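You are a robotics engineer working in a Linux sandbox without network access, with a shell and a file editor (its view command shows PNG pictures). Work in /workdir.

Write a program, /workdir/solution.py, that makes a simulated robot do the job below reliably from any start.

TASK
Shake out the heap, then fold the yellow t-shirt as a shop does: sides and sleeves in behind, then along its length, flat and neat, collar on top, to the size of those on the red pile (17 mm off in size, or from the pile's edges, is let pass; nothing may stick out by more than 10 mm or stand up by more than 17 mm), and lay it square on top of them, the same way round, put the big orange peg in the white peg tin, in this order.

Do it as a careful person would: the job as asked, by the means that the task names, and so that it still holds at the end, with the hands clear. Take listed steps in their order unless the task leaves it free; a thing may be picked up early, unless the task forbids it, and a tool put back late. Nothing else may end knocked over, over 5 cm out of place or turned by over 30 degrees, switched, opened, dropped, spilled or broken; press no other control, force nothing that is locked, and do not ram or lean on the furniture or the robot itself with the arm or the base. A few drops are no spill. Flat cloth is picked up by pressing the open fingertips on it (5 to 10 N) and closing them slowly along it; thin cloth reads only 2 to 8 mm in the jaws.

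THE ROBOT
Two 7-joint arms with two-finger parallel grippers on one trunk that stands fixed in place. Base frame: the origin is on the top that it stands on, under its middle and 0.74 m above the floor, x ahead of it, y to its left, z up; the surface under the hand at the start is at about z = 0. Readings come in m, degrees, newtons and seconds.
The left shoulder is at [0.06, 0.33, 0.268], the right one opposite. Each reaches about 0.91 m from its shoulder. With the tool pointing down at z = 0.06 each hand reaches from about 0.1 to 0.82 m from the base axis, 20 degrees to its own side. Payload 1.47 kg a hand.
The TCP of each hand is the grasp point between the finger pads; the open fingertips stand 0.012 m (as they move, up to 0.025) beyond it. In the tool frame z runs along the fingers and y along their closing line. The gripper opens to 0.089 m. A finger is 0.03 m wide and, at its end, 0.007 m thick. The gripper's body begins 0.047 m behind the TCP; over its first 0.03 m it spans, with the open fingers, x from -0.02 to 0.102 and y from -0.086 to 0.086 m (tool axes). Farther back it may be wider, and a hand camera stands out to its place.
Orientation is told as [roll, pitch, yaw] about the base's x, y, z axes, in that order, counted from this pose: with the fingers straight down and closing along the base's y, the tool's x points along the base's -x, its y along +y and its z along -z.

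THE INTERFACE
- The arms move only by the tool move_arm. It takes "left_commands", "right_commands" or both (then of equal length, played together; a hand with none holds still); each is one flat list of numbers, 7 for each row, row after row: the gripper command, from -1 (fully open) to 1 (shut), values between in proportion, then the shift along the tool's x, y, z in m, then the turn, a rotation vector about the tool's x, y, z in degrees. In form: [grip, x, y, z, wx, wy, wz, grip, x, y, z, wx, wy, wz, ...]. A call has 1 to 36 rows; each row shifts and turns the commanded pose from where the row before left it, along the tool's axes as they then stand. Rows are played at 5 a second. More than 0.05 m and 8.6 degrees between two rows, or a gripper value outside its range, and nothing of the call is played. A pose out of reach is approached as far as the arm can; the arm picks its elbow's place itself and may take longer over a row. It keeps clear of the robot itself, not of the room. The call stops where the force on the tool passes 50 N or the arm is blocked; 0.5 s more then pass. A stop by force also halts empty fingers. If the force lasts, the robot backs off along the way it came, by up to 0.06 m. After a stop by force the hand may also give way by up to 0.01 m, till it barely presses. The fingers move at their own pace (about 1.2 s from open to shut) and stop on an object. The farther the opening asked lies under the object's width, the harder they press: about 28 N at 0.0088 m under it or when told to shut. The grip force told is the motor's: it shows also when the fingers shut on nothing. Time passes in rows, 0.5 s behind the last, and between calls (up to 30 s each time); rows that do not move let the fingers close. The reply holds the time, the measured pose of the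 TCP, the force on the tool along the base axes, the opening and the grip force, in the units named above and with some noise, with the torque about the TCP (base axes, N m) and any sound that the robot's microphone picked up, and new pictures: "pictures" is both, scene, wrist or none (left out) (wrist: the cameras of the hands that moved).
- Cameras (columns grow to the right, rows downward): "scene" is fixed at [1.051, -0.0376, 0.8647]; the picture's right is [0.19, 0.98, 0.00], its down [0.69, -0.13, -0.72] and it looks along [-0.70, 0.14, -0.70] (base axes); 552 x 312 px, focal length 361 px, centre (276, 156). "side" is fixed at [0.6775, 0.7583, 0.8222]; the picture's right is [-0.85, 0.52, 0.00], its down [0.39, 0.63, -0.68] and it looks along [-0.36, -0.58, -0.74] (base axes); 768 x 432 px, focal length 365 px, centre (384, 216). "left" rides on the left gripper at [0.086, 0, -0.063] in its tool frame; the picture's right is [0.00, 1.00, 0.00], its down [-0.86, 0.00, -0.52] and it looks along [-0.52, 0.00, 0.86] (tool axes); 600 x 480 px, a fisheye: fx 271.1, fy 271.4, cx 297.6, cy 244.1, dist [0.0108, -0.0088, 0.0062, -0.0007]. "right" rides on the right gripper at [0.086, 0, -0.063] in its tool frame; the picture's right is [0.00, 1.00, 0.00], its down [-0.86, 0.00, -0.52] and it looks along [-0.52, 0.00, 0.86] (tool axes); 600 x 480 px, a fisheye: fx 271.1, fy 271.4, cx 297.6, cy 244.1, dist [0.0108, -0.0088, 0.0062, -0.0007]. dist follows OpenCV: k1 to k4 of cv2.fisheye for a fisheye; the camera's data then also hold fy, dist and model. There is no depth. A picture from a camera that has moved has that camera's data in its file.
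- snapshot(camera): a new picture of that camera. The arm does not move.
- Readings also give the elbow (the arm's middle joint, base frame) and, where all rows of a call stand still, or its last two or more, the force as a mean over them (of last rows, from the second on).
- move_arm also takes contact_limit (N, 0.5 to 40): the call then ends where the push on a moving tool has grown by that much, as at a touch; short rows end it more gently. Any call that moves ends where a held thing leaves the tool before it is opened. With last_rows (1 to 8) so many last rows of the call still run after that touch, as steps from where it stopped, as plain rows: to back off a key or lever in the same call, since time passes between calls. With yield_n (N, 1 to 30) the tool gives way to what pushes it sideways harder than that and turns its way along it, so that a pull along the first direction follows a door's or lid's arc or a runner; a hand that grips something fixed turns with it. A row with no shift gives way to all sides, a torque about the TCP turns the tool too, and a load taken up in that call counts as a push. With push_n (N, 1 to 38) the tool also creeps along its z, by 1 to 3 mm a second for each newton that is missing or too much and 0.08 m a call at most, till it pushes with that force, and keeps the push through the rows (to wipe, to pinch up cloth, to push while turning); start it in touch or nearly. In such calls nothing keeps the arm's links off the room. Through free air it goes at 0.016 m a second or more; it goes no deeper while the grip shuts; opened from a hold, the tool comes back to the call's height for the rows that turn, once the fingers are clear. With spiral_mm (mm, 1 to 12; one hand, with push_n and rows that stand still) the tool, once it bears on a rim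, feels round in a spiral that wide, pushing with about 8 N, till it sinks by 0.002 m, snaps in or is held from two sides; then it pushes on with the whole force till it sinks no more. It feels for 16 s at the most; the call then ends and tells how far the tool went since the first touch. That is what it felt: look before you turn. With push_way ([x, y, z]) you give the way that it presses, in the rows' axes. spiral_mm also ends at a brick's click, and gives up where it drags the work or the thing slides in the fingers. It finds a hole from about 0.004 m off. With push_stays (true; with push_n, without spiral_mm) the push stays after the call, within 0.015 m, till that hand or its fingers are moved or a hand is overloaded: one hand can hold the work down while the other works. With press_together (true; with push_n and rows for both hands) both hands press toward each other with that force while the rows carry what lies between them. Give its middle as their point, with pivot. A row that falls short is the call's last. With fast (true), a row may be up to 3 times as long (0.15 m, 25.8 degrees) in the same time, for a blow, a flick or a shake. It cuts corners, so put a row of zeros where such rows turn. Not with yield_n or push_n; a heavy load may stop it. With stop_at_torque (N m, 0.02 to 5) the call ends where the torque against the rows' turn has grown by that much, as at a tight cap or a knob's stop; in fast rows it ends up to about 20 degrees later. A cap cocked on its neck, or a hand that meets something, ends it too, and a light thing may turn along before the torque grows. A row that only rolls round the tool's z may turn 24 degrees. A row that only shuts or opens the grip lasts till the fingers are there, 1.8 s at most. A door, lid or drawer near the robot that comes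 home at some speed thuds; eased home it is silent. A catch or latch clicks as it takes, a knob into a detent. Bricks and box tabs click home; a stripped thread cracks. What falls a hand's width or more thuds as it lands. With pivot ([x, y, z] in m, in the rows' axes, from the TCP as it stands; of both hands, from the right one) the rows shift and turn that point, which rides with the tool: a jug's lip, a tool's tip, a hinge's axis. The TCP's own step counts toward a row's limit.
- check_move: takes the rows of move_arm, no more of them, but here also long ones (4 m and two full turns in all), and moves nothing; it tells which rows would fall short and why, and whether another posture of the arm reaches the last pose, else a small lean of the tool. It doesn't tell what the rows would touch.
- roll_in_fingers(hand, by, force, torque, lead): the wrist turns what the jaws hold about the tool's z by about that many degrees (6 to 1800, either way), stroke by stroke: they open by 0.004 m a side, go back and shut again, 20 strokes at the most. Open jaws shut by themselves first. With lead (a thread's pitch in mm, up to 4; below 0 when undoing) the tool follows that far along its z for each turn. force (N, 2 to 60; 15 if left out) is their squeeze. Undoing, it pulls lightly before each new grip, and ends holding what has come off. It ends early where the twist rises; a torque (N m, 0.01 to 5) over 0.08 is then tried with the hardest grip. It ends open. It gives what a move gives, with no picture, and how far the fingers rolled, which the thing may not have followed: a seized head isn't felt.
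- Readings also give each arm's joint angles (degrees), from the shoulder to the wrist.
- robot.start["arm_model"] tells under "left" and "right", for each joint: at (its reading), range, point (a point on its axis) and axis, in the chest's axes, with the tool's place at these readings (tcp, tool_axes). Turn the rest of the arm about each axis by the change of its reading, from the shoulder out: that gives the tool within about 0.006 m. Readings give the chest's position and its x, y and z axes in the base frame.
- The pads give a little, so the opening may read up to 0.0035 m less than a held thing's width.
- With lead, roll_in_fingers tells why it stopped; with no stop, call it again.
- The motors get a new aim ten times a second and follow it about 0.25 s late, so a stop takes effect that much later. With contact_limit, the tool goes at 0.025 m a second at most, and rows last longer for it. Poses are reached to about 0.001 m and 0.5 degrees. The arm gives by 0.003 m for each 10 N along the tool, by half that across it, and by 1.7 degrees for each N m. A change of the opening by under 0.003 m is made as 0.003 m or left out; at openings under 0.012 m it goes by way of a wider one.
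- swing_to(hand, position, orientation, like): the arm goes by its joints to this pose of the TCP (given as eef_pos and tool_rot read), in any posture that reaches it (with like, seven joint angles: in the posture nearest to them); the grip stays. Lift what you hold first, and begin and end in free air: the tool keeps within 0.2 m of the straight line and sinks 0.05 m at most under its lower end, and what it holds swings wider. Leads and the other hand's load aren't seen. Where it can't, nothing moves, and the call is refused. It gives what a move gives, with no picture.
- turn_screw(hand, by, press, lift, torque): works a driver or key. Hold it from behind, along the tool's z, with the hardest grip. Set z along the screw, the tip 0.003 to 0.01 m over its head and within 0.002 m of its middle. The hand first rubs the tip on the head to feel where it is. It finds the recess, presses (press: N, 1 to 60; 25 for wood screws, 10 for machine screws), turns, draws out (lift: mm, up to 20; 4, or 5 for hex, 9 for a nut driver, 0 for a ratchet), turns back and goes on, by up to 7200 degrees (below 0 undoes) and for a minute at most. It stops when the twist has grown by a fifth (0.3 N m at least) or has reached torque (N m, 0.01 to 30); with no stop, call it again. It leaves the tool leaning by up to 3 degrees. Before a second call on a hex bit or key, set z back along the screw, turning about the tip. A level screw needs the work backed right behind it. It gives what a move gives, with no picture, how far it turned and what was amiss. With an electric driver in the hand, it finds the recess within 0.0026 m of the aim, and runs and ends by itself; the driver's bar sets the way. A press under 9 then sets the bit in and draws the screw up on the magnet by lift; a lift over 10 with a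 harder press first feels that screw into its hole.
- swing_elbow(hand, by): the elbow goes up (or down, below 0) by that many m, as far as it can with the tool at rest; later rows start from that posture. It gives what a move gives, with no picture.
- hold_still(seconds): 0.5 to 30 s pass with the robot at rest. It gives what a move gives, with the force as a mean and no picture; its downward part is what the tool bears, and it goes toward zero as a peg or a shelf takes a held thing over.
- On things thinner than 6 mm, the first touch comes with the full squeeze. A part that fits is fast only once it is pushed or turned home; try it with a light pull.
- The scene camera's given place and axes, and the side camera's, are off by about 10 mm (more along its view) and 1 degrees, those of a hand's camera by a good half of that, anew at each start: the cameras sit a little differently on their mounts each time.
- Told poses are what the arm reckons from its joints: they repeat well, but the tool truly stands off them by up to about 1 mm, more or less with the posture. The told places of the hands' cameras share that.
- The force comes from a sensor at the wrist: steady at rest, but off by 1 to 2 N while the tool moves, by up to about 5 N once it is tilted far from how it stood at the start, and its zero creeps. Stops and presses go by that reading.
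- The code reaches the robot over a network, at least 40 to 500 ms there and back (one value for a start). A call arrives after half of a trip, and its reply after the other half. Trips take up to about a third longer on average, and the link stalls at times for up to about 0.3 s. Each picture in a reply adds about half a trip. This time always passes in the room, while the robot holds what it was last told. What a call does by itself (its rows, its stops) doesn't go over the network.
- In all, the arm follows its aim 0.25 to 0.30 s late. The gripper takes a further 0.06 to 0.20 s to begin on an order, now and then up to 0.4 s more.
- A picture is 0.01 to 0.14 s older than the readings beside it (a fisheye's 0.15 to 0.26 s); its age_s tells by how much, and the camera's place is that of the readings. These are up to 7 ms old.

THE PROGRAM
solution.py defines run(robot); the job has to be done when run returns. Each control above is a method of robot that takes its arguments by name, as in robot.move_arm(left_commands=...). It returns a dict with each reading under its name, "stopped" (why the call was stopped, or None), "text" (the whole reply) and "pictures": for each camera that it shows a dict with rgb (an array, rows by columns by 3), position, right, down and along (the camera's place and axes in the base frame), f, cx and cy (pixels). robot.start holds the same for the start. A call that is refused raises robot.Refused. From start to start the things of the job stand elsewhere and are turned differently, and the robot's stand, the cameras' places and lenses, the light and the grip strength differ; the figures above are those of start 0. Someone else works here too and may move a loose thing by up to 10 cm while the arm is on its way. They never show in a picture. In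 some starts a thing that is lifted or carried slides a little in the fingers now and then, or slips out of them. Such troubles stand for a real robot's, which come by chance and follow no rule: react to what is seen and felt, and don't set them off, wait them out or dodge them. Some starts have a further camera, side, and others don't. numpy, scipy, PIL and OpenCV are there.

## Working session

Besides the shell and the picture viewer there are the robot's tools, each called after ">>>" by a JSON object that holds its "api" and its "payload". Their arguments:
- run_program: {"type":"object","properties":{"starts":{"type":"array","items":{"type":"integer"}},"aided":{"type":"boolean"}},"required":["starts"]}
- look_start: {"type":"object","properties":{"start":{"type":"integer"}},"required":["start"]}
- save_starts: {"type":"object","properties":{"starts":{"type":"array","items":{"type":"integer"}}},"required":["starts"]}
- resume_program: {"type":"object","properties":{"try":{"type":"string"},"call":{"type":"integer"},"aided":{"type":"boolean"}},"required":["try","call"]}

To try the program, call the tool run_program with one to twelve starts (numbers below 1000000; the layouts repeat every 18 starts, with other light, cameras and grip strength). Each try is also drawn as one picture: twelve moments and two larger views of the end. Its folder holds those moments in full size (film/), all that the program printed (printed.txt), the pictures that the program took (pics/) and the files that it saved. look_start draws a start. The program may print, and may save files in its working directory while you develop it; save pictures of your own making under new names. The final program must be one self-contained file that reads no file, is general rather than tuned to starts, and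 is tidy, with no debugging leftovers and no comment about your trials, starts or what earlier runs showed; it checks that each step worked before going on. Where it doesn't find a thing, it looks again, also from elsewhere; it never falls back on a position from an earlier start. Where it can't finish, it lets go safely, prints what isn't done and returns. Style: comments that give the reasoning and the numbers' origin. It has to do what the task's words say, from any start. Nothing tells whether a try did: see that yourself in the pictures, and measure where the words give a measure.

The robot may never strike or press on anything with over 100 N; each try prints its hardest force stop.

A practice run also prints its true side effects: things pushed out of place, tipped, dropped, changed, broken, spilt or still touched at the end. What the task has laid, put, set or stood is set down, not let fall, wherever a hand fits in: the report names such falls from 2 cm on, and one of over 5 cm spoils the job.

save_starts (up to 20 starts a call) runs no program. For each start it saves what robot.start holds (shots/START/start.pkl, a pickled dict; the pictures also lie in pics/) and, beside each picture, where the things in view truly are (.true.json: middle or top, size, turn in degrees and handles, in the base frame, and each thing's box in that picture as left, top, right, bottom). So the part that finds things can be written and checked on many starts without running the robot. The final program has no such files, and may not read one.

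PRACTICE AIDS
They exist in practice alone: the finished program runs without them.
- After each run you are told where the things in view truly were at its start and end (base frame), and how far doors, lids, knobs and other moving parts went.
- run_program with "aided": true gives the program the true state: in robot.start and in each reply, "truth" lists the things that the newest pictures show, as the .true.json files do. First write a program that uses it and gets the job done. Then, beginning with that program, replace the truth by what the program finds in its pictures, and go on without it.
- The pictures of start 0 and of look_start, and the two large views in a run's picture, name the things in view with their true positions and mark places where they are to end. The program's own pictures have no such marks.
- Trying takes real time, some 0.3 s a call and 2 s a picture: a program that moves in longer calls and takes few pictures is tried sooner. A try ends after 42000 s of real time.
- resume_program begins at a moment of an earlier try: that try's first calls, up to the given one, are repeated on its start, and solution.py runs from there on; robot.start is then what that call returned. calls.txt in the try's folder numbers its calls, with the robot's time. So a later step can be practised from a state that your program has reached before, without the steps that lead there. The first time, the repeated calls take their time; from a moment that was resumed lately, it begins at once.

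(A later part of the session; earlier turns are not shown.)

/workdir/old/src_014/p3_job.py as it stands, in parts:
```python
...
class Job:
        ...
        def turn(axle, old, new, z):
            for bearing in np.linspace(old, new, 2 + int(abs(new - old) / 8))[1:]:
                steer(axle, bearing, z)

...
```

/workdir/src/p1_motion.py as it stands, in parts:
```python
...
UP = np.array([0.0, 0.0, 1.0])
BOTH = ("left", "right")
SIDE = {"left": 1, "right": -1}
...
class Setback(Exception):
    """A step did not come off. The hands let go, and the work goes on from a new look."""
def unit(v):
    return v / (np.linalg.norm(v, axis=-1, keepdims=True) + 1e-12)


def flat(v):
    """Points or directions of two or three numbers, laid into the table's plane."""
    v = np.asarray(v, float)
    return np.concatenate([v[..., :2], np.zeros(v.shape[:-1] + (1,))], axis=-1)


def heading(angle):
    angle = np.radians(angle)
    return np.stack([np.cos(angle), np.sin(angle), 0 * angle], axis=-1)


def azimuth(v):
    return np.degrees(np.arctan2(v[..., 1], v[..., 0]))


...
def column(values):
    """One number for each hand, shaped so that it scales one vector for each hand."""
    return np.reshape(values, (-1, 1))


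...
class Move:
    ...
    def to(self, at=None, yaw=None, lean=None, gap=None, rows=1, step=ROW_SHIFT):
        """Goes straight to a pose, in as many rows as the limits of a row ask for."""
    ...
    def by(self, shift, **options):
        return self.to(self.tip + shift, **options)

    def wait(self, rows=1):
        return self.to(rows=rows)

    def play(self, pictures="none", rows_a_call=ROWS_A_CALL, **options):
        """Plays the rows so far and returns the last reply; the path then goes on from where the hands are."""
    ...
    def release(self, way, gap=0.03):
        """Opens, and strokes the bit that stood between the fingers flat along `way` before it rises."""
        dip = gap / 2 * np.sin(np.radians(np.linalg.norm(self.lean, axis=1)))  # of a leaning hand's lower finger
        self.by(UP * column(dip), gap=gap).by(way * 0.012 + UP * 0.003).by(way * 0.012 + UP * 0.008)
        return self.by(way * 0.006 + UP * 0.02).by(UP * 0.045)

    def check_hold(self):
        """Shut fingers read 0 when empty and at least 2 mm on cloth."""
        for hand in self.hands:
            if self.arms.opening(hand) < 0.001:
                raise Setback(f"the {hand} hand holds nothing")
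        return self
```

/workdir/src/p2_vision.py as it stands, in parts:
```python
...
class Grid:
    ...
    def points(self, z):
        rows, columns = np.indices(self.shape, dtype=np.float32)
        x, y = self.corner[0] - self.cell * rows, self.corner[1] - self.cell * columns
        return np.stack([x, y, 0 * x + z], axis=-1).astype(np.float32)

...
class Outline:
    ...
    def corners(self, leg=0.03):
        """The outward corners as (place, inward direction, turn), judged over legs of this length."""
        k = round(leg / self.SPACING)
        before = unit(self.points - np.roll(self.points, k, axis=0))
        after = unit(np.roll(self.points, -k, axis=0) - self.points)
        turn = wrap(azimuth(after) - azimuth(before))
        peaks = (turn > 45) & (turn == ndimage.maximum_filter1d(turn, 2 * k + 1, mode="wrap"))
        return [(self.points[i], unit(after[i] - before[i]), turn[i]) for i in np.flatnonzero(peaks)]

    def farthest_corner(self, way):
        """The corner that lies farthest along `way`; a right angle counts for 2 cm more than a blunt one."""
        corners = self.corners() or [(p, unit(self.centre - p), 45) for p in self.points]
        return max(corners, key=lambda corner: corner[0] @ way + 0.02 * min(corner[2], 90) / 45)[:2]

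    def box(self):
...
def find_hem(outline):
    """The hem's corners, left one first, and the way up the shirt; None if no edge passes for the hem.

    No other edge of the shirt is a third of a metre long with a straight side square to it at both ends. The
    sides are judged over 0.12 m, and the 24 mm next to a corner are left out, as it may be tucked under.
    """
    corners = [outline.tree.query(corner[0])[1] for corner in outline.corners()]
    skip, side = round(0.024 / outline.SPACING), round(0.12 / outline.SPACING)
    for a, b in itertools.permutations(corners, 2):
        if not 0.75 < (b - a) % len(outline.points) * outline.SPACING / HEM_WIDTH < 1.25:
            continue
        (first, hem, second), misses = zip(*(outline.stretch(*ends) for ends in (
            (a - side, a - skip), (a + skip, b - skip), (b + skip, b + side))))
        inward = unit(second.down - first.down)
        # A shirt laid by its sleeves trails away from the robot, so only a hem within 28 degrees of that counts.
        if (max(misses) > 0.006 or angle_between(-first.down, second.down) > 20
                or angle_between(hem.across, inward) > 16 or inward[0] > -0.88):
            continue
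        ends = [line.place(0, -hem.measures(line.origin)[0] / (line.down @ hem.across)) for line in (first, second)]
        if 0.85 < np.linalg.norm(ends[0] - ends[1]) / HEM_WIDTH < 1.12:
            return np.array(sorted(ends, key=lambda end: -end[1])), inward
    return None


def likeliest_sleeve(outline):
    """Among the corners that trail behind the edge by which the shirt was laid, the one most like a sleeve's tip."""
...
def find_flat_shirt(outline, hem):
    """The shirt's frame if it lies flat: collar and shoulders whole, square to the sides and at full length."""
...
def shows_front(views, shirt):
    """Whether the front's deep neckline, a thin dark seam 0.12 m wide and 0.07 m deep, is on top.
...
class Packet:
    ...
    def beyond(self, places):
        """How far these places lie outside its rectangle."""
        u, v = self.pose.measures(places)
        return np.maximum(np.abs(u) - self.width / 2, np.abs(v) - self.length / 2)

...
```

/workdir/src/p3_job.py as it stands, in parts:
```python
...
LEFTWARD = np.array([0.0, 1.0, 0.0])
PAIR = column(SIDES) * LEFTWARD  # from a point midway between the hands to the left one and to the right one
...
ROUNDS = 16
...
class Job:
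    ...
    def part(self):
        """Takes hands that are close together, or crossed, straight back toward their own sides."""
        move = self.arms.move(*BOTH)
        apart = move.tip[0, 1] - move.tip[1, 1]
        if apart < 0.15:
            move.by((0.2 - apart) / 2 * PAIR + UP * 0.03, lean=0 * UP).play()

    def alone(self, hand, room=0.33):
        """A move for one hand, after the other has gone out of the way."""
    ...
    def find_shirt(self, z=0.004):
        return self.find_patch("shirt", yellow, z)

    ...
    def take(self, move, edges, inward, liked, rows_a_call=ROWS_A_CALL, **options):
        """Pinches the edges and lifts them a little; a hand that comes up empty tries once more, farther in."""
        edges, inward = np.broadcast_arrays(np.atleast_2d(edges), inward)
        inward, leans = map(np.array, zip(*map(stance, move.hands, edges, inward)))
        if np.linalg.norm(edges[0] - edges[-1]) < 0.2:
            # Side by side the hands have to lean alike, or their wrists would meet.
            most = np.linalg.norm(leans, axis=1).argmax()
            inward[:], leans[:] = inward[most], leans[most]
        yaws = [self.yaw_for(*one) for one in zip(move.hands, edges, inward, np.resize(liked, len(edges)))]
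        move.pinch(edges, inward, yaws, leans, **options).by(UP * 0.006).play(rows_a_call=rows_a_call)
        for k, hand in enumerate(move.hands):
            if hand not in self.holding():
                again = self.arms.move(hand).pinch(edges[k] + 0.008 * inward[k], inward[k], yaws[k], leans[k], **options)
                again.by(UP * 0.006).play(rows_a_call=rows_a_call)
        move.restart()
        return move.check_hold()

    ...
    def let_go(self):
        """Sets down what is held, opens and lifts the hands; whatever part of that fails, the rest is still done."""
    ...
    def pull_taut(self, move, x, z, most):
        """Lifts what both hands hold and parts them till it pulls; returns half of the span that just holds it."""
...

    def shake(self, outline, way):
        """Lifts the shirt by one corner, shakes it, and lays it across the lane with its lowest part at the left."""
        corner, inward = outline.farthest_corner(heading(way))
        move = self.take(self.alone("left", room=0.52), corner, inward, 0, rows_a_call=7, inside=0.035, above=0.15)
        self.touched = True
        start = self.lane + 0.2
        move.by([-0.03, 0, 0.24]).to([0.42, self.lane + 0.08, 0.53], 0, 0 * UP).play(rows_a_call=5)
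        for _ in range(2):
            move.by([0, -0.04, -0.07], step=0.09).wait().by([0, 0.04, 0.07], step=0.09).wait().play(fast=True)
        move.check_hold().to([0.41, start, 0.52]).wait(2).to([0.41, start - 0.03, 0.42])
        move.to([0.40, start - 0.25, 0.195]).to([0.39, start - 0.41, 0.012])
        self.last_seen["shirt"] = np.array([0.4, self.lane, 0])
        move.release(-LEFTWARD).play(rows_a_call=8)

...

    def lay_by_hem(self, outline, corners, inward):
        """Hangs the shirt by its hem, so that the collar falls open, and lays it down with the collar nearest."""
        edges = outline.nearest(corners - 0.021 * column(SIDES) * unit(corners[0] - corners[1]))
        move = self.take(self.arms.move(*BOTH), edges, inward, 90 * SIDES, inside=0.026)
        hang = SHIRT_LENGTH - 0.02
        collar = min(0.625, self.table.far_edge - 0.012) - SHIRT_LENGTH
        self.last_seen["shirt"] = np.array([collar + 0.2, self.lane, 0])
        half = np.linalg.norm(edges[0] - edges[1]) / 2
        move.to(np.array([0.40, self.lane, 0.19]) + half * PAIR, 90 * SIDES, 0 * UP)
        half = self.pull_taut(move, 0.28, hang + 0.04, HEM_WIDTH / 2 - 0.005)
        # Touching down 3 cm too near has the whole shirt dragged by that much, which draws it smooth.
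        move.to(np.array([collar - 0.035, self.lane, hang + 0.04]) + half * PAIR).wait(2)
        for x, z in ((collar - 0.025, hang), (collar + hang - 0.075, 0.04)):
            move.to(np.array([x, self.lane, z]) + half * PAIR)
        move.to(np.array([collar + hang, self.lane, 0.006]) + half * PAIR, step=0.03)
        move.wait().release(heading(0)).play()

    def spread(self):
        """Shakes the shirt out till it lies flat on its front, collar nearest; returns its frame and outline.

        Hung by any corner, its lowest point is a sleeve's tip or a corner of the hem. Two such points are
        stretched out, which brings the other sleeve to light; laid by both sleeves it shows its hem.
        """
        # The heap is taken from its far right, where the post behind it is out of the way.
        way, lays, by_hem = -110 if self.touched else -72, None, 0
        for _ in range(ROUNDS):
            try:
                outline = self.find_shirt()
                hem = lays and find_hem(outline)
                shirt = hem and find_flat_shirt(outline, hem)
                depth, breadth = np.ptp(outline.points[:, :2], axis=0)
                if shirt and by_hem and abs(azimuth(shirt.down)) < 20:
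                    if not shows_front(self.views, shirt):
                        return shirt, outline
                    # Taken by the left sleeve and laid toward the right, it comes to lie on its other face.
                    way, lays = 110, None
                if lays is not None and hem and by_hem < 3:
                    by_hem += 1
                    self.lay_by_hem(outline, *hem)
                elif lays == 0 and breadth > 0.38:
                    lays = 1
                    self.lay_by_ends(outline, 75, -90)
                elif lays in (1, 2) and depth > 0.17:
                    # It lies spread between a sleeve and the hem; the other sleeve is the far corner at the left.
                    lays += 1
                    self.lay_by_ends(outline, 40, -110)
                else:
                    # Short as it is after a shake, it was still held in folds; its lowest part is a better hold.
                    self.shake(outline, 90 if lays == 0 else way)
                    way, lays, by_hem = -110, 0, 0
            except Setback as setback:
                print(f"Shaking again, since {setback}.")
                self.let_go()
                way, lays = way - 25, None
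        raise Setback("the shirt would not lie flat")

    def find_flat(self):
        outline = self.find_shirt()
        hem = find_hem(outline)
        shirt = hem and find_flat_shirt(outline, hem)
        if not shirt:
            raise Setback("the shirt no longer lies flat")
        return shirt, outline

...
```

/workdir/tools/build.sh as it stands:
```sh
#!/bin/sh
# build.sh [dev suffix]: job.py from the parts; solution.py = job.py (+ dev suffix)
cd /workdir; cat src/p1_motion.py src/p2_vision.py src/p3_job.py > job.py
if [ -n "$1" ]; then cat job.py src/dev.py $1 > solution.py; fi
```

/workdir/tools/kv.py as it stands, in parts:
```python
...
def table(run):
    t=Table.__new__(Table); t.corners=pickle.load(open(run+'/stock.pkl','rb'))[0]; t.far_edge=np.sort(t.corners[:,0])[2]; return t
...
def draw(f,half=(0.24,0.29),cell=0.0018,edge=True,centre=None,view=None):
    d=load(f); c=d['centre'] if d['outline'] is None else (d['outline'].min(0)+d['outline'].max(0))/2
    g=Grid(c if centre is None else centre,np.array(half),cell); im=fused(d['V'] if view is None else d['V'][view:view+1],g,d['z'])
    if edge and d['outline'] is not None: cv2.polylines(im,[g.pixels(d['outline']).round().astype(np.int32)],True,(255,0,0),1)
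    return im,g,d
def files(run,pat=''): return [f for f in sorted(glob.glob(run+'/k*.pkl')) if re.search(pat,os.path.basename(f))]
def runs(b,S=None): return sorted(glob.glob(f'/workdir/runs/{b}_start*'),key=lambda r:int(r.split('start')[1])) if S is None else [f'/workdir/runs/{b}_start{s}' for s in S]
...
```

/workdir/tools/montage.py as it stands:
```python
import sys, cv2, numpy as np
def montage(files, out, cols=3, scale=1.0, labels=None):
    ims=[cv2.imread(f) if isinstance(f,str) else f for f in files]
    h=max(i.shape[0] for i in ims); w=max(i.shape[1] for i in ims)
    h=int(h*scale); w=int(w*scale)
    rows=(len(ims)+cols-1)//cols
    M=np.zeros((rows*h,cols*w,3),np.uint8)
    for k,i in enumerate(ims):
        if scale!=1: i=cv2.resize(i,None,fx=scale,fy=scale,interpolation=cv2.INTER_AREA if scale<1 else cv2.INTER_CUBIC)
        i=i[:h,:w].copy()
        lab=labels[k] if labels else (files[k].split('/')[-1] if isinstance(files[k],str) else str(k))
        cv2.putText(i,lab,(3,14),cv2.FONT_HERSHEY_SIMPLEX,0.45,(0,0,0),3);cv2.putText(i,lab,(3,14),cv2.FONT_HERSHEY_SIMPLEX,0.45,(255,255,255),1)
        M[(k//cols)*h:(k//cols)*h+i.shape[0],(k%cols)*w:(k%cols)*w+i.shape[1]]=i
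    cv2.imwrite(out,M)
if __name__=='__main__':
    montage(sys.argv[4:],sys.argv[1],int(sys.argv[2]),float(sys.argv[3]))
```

View /workdir/view/a.png

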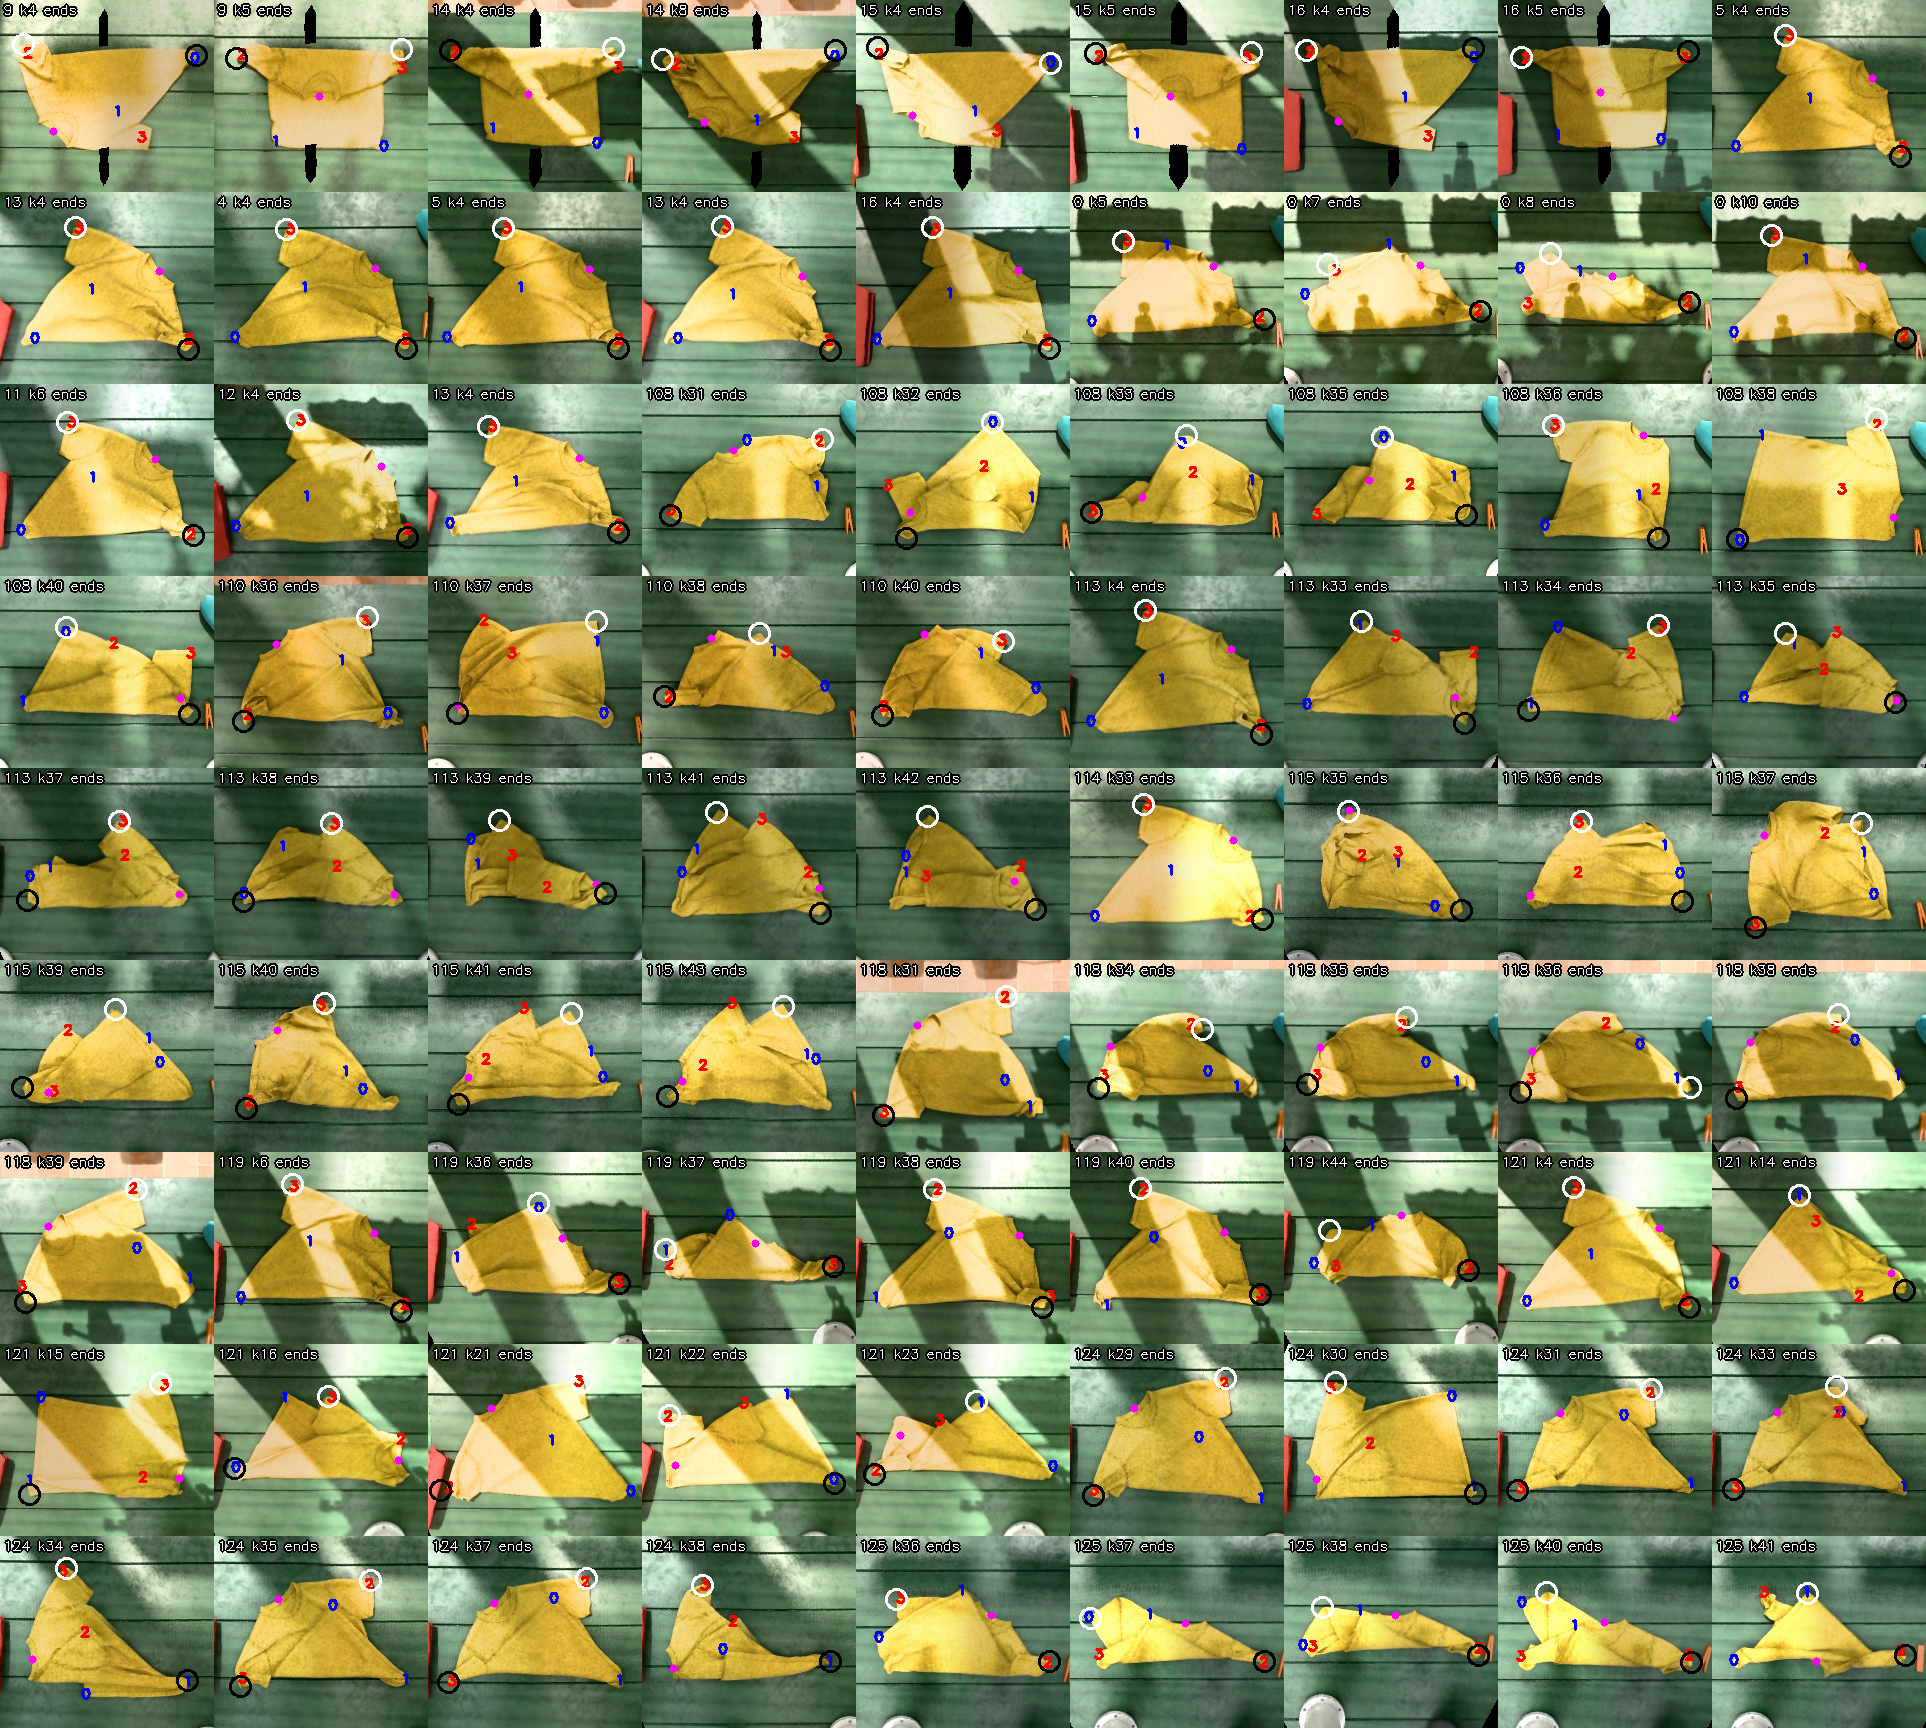

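```bash
cd /workdir; python3 - <<'E'
s=open('src/p3_job.py').read()
a=s.index('    def shake(self'); b=s.index('    def lay_by_hem(')
s=s[:a]+'''    def shake(self, corner, inward):
        """Lifts the shirt by a corner, shakes it and lays it across the lane; returns the side of its lowest part."""
        # Beyond y = -0.25 the left arm would have to pass over the right one's foot.
        hand = BOTH[int(corner[1] < -0.25)]
        outward = SIDE[hand] * LEFTWARD
        move = self.take(self.alone(hand, room=0.52), corner, inward, 0, rows_a_call=7, inside=0.035, above=0.15)
        self.touched = True
        middle = self.last_seen["shirt"] = np.array([0.41, self.lane + 0.015 * self.roomy_side, 0])
        move.by([-0.03, 0, 0.24]).to(middle + 0.08 * outward + UP * 0.53, 0, 0 * UP).play(rows_a_call=5)
        jerk = 0.04 * outward + UP * 0.07
        for _ in range(2):
            move.by(-jerk, step=0.09).wait().by(jerk, step=0.09).wait().play(fast=True)
        move.check_hold().to(middle + 0.2 * outward + UP * 0.52).wait(2)
        for back, aside, z in ((0, 0.17, 0.42), (0.01, -0.05, 0.195), (0.02, -0.21, 0.012)):
            move.to(middle + aside * outward + [-back, 0, z])
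        move.release(-outward).play(rows_a_call=8)
        return SIDE[hand]

    def lay_by_ends(self, *ends):
        """Stretches the shirt between two corners and drags it onto the table, so the rest trails behind them."""
        corners, inward = map(np.array, zip(*sorted((end[:2] for end in ends), key=lambda end: -end[0][1])))
        if corners[0, 1] - corners[1, 1] < 0.15:
            raise Setback("the shirt's ends lie too close together")
        move = self.take(self.arms.move(*BOTH), corners, inward, 0, inside=0.03)
        self.last_seen["shirt"] = np.array([0.4, self.lane, 0])
        move.by(UP * 0.03).to(flat(move.tip) + UP * 0.15, 0, 0 * UP)
        half = self.pull_taut(move, 0.48, 0.34, 0.23)
        far = min(0.64, self.table.far_edge + 0.01)
        # The lowest edge hangs 0.31 m down. It has to land while it travels, or it rolls under.
        for x, z in ((far, 0.335), (far - 0.07, 0.28), (0.33, 0.07), (0.27, 0.025)):
            move.to(np.array([x, self.lane, z]) + half * PAIR)
        move.wait().release(PAIR).play()

'''+s[b:]
a=s.index('    def spread(self'); b=s.index('    def find_flat(')
s=s[:a]+'''    def spread(self):
        """Shakes the shirt out till it lies flat on its front, collar nearest; returns its frame and outline.

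        Hung by any corner, its lowest point is a sleeve's tip or a corner of the hem. Two such points are
        stretched out, which brings the other sleeve to light; laid by both sleeves it shows its hem.
        """
        # The heap is taken from its far right, where the post behind it is out of the way.
        way, last, lowest, lays = -110 if self.touched else -72, None, 1, 0
        for _ in range(ROUNDS):
            try:
                outline = self.find_shirt()
                hem = last in ("ends", "hem") and find_hem(outline)
                shirt = last == "hem" and hem and find_flat_shirt(outline, hem)
                if shirt and abs(azimuth(shirt.down)) < 20:
                    if not shows_front(self.views, shirt):
                        return shirt, outline
                    # Shaken by the hem's left corner, its right sleeve comes to lie at the left, which turns it over.
                    way, last = 45, None
                if last == "ends" and hem:
                    last = "hem"
                    self.lay_by_hem(outline, *hem)
                elif last == "ends" and lays < 4:
                    lays += 1
                    sleeve = likeliest_sleeve(outline)
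                    self.lay_by_ends(sleeve, outline.corner_opposite(sleeve[0]))
                elif (last == "hem" and lays < 4) or (last == "shake" and np.ptp(outline.points[:, 1]) > 0.41):
                    ways = (100, -100) if last == "hem" else (75 * lowest, -90 * lowest)
                    last, lays = "ends", lays + 1
                    self.lay_by_ends(*(outline.farthest_corner(heading(angle)) for angle in ways))
                else:
                    # Shorter than 0.41 m after a shake, it was held in folds; its lowest part is a better hold.
                    hold = (likeliest_sleeve(outline) if last == "ends" else
                            outline.farthest_corner(heading(90 * lowest if last == "shake" else way)))
                    lowest = self.shake(*hold)
                    way, last, lays = -110, "shake", 0
            except Setback as setback:
                print(f"Shaking again, since {setback}.")
                self.let_go()
                way, last = way - 25, None
        raise Setback("the shirt would not lie flat")

'''+s[b:]
s=s.replace('''        edges, inward = np.broadcast_arrays(np.atleast_2d(edges), inward)
''','''        edges, inward = np.broadcast_arrays(np.atleast_2d(edges), inward)
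        # Where the outer finger would come down on the pile, the cloth is pinched farther in.
        for _ in range(5):
            edges = edges + 0.01 * inward * column(self.pile.beyond(edges - 0.02 * inward) < 0.02)
''')
open('src/p3_job.py','w').write(s)
s=open('src/p2_vision.py').read()
s=s.replace('''        """The outward corners as (place, inward direction, turn), judged over legs of this length."""''','''        """The outward corners as (place, inward direction, turn), judged over legs of this length; at least one."""''')
s=s.replace("peaks = (turn > 45) & (","peaks = (turn >= min(45, turn.max())) & (")
s=s.replace('''        corners = self.corners() or [(p, unit(self.centre - p), 45) for p in self.points]
        return max(corners, key=lambda corner: corner[0] @ way + 0.02 * min(corner[2], 90) / 45)[:2]
''','''        return max(self.corners(), key=lambda corner: corner[0] @ way + 0.02 * min(corner[2], 90) / 45)[:2]

    def corner_opposite(self, place):
        return max(self.corners(), key=lambda corner: np.linalg.norm(corner[0] - place))[:2]
''')
s=s.replace("sorted((end[:2] for end in ends)","sorted(ends")
open('src/p2_vision.py','w').write(s)
s=open('src/p3_job.py').read()
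s=s.replace("sorted((end[:2] for end in ends), key","sorted(ends, key")
open('src/p3_job.py','w').write(s)
E
sh tools/build.sh; cat runs/023_start108/printed.txt; grep -h "SAY" runs/023_*/log.txt | grep -v SETBACK | head -70; cat tools/hs.py tools/ext.py
```

```text
folded 0.189 x 0.230 out 0.001 t 232
laid 0.197 x 0.238 out 0.007 ext 0.206 over [12.  9.  9.  4.] top 0.073 the shirt is not the size of those on the pile
squared 0.197 x 0.237 out 0.006 ext 0.202 over [ 8.  9. 10.  6.] top 0.073 
SETBACK fold_and_stack the shirt would not lie flat
real 11163 calls 302
SAY folded 0.189 x 0.230 out 0.001 t 232
SAY laid 0.197 x 0.238 out 0.007 ext 0.206 over [12.  9.  9.  4.] top 0.073 the shirt is not the size of those on the pile
SAY squared 0.197 x 0.237 out 0.006 ext 0.202 over [ 8.  9. 10.  6.] top 0.073 
SAY folded 0.184 x 0.223 out 0.002 t 235
SAY laid 0.189 x 0.227 out 0.004 ext 0.195 over [ 6.  1. -1.  1.] top 0.081 
SAY squared 0.188 x 0.227 out 0.003 ext 0.193 over [ 6.  0. -2.  2.] top 0.081 
SAY folded 0.187 x 0.222 out 0.001 t 243
SAY laid 0.191 x 0.228 out 0.005 ext 0.198 over [15. -1. -2.  0.] top 0.078 the shirt does not lie square on the pile
SAY relaid 0.195 x 0.226 out 0.006 ext 0.204 over [ 7. 12. -1.  4.] top 0.077 the shirt is not the size of those on the pile
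SAY squared 0.195 x 0.226 out 0.007 ext 0.201 over [ 7.  9. -1.  5.] top 0.077 
SAY folded 0.176 x 0.226 out 0.002 t 216
SAY laid 0.188 x 0.229 out 0.008 ext 0.199 over [9. 3. 1. 2.] top 0.079 
SAY squared 0.189 x 0.230 out 0.007 ext 0.198 over [9. 3. 2. 2.] top 0.079 
SAY folded 0.186 x 0.229 out 0.002 t 689
SAY laid 0.193 x 0.236 out 0.003 ext 0.196 over [8. 2. 5. 7.] top 0.072 
SAY squared 0.191 x 0.236 out 0.004 ext 0.196 over [8. 1. 4. 6.] top 0.072 
SAY folded 0.190 x 0.229 out 0.003 t 203
SAY laid 0.195 x 0.229 out 0.004 ext 0.202 over [13. -0.  1. -1.] top 0.077 
SAY relaid 0.201 x 0.234 out 0.012 ext 0.217 over [26. -2.  4.  2.] top 0.074 the shirt is not the size of those on the pile
SAY squared 0.200 x 0.233 out 0.010 ext 0.216 over [23.  2.  3.  3.] top 0.074 the shirt is not the size of those on the pile
SAY FLAW the shirt is not the size of those on the pile
SAY folded 0.188 x 0.227 out 0.002 t 213
SAY laid 0.194 x 0.232 out 0.011 ext 0.210 over [ 8. 16.  4.  9.] top 0.071 the shirt is not the size of those on the pile
SAY relaid 0.205 x 0.230 out 0.015 ext 0.227 over [ 9. 33.  2.  9.] top 0.072 the shirt is not the size of those on the pile
SAY FLAW the shirt is not the size of those on the pile
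SAY folded 0.192 x 0.223 out 0.002 t 562
SAY laid 0.194 x 0.233 out 0.007 ext 0.203 over [10.  6.  6.  3.] top 0.074 
SAY squared 0.194 x 0.231 out 0.006 ext 0.202 over [9. 6. 4. 4.] top 0.074 
SAY folded 0.181 x 0.223 out 0.003 t 209
SAY laid 0.193 x 0.232 out 0.006 ext 0.201 over [ 4. 11.  1.  1.] top 0.071 
SAY squared 0.192 x 0.233 out 0.006 ext 0.201 over [ 4. 12.  2.  1.] top 0.072 
SAY folded 0.188 x 0.230 out 0.002 t 268
SAY laid 0.185 x 0.236 out 0.006 ext 0.193 over [2. 4. 3. 8.] top 0.076 
SAY relaid 0.188 x 0.234 out 0.009 ext 0.201 over [ 8.  7. -2.  9.] top 0.075 
SAY squared 0.189 x 0.232 out 0.007 ext 0.198 over [ 6.  6. -3.  9.] top 0.075 
SAY folded 0.185 x 0.238 out 0.001 t 209
SAY laid 0.187 x 0.238 out 0.006 ext 0.195 over [ 2.  3. -0.  7.] top 0.075 
SAY squared 0.186 x 0.238 out 0.006 ext 0.195 over [ 2.  3. -0.  7.] top 0.075 
SAY folded 0.184 x 0.227 out 0.006 t 215
SAY laid 0.180 x 0.226 out 0.002 ext 0.182 over [ 1. -5. -3.  3.] top 0.081 
SAY relaid 0.181 x 0.228 out 0.007 ext 0.192 over [5. 1. 1. 1.] top 0.08 
SAY squared 0.181 x 0.228 out 0.005 ext 0.189 over [ 3. -0.  0.  1.] top 0.08 
"""hs.py batch tags starts : pictures and height maps of the stereo looks"""
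from hm import *
b=sys.argv[1]; tags=sys.argv[2].split(','); S=list(map(int,sys.argv[3:])) or None; ims=[];L=[]
for r in runs(b,S):
    for t in tags:
        F=files(r,'st_'+t)
        if not F: continue
        fl=0 if t in('strip','packet') else .042
        im,c,h,q=show(F[-1],fl,half=(0.225,0.19) if t=='strip' else (0.15,0.127),cell=0.0015 if t=='strip' else .001)
        m=morph(yellow(*hsv(im[...,::-1].copy())),cv2.MORPH_ERODE,12)&(q>.3); hh=ndimage.median_filter(h,7)[m]-fl
        n=int(load(F[-1])['n']); top=[l for l in open(r+'/log.txt').read().split('#%d '%(n+1))[0].split('\n') if 'Y corners' in l]
        top=float(top[-1].split('top')[1].split()[0])-fl if top else 0
        ims+=[im,c]; L+=[r.split('start')[1]+' '+t,'med %.0f p99 %.0f true %.0f'%(np.median(hh)*1e3,np.percentile(hh,99)*1e3,top*1e3)]
montage(ims,'/workdir/view/a.png',6,1.0,L)
"""ext.py batch : extents of the stacked shirt in the true pile's frame"""
from kv import *
def truth_at(r,n):
    T=open(r+'/log.txt').read().split('#%d '%(n+1))[0].split('\n')
    Y=[l for l in T if 'Y corners' in l]; R=[l for l in T if l.startswith('      R ') and '0.031]' in l]
    if not Y: return None
    y=Y[-1]; c=np.array(eval(y.split('corners')[1].split('own')[0])); neck=np.array(eval(y.split('neck')[1].split('top')[0])); own=np.array(eval(y.split('own')[1].split('neck')[0]))
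    p=R[-1][8:].split(']'); return c,own,neck,float(y.split('top')[1].split()[0]),Frame(eval(p[0]+']'),-heading(float(p[1])+90))
if __name__=='__main__':
  ims=[];L=[]
  for r in runs(sys.argv[1]):
    for f in files(r,'_carry'):
        d=load(f); t=truth_at(r,d['n'])
        if t is None: continue
        c,own,neck,top,P=t; u,v=P.measures(d['outline']); cu,cv=P.measures(flat(c))
        print(r.split('start')[1].rjust(3),'beyond pile (mm): u',np.round([-u.min()*1e3-94.5,u.max()*1e3-94.5]),'collar',round(-v.min()*1e3-114.5),'fold',round(v.max()*1e3-114.5),' true corners u',(cu*1e3).round(),'v',(cv*1e3).round(),'neck',(np.array(P.measures(flat(neck)))*1e3).round(),'top',round((top-.042)*1e3))
        im,g,_=draw(f,half=(.15,.127),cell=.001,centre=P.origin)
        cv2.polylines(im,[g.pixels(P.place(np.array([-1,1,1,-1])*.0945,np.array([-1,-1,1,1])*.1145)).round().astype(np.int32)],True,(0,0,255),1)
        for p in c: cv2.circle(im,tuple(g.pixels(p).round().astype(int)),2,(0,0,0),-1)
        for p in own: cv2.circle(im,tuple(g.pixels(p).round().astype(int)),2,(255,0,255),-1)
        ims.append(im); L.append(r.split('start')[1])
  montage(ims,'/workdir/view/a.png',6,1.0,L)
```

```bash
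cd /workdir/tools; python3 hs.py 023 packet,stack,squared 108 110 112 113 114 115
```

```text
(no output)
```

View /workdir/view/a.png

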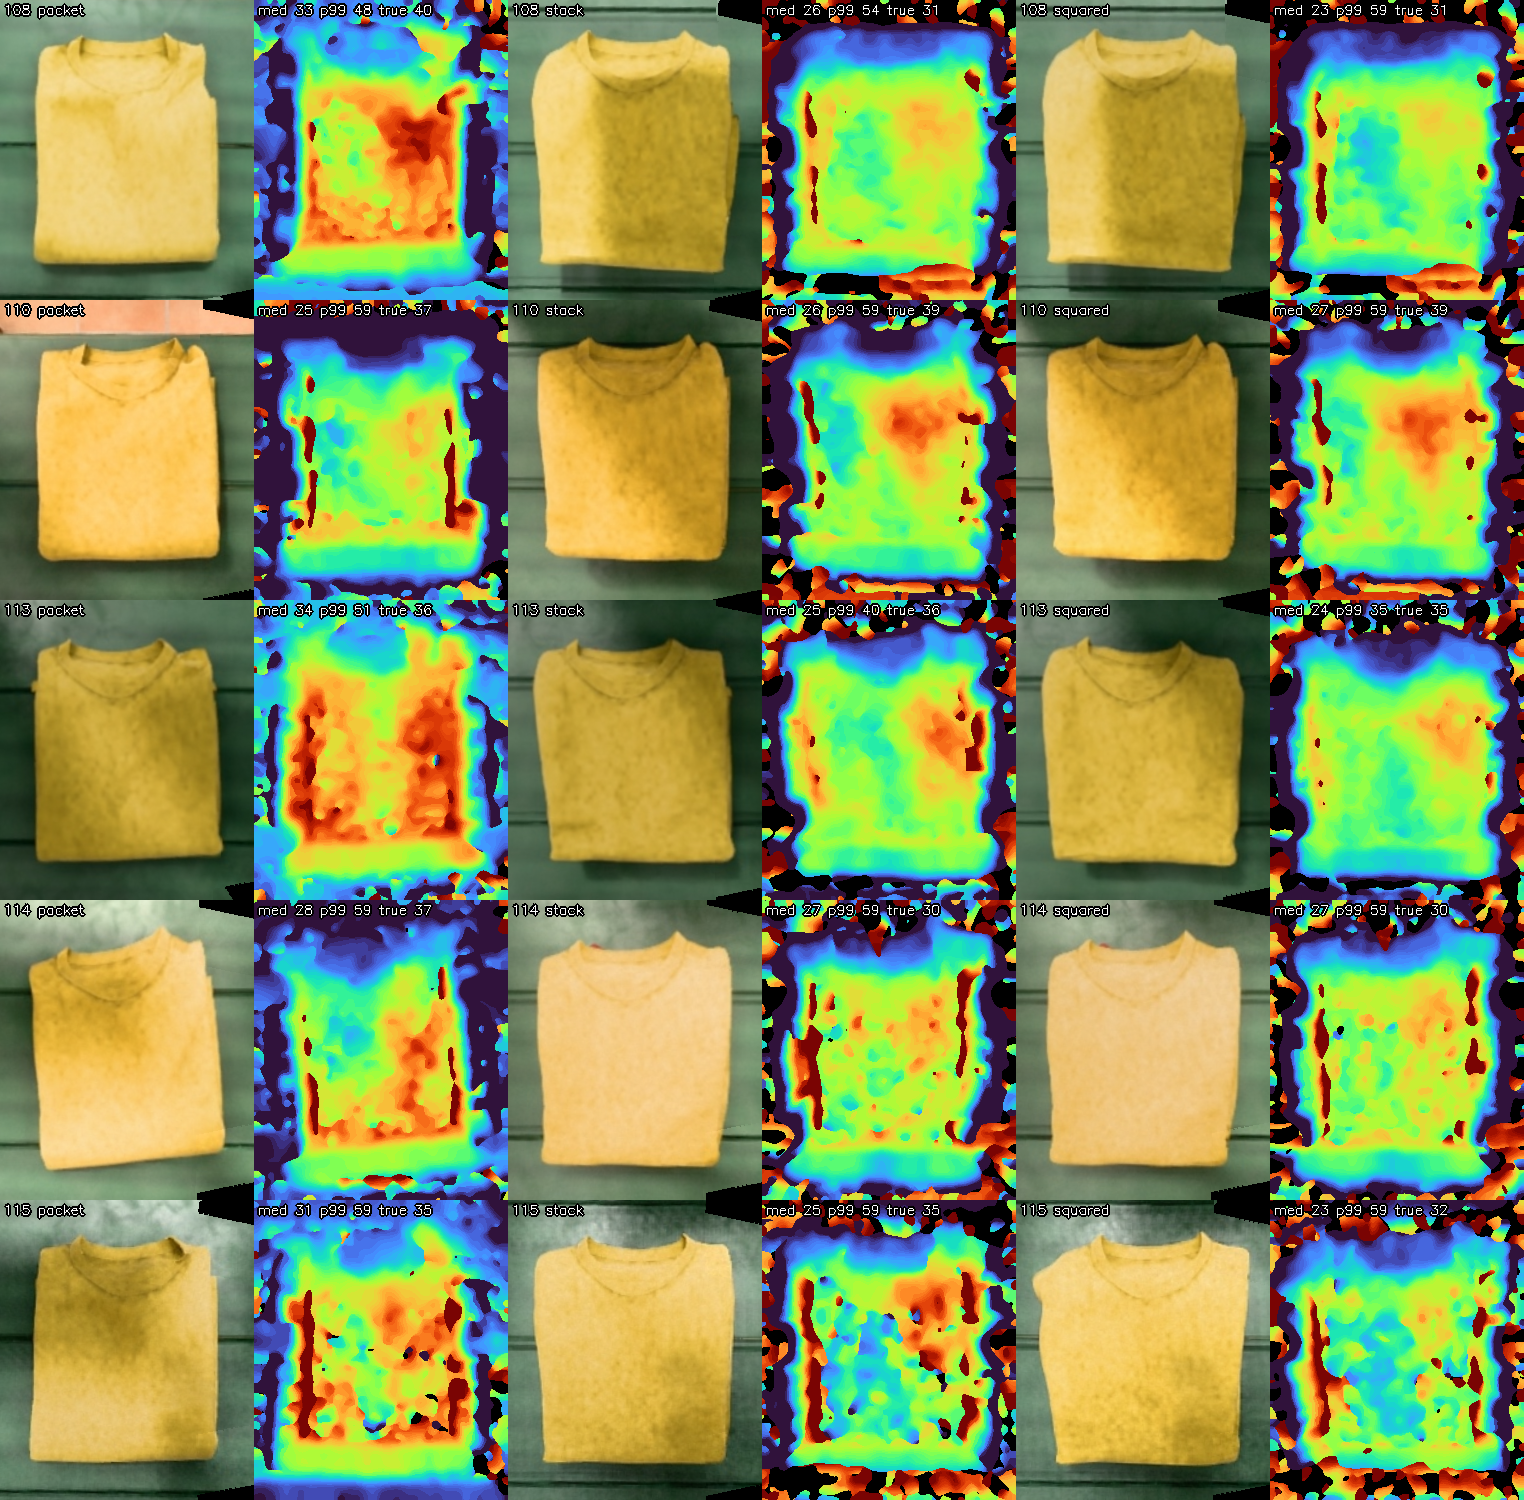

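```bash
cd /workdir/tools; python3 - <<'E'
from kv import *
ims=[];L=[]
for r in runs('023',[108,110,113,114,115,117,124,125]):
    for f in files(r,'fold_side')[:2]:
        im,g,d=draw(f,half=(0.225,0.2),cell=0.001,edge=False)
        lab=cv2.cvtColor(im,cv2.COLOR_BGR2GRAY).astype(np.float32); lg=np.log(lab+20); hp=lg-cv2.GaussianBlur(lg,(0,0),12)
        ims.append(np.clip(im*np.exp(2.0*hp)[...,None]*0.85,0,255).astype(np.uint8)); L.append(r.split('start')[1])
montage(ims,'/workdir/view/a.png',4,1.0,L)
E
```

```text
(no output)
```

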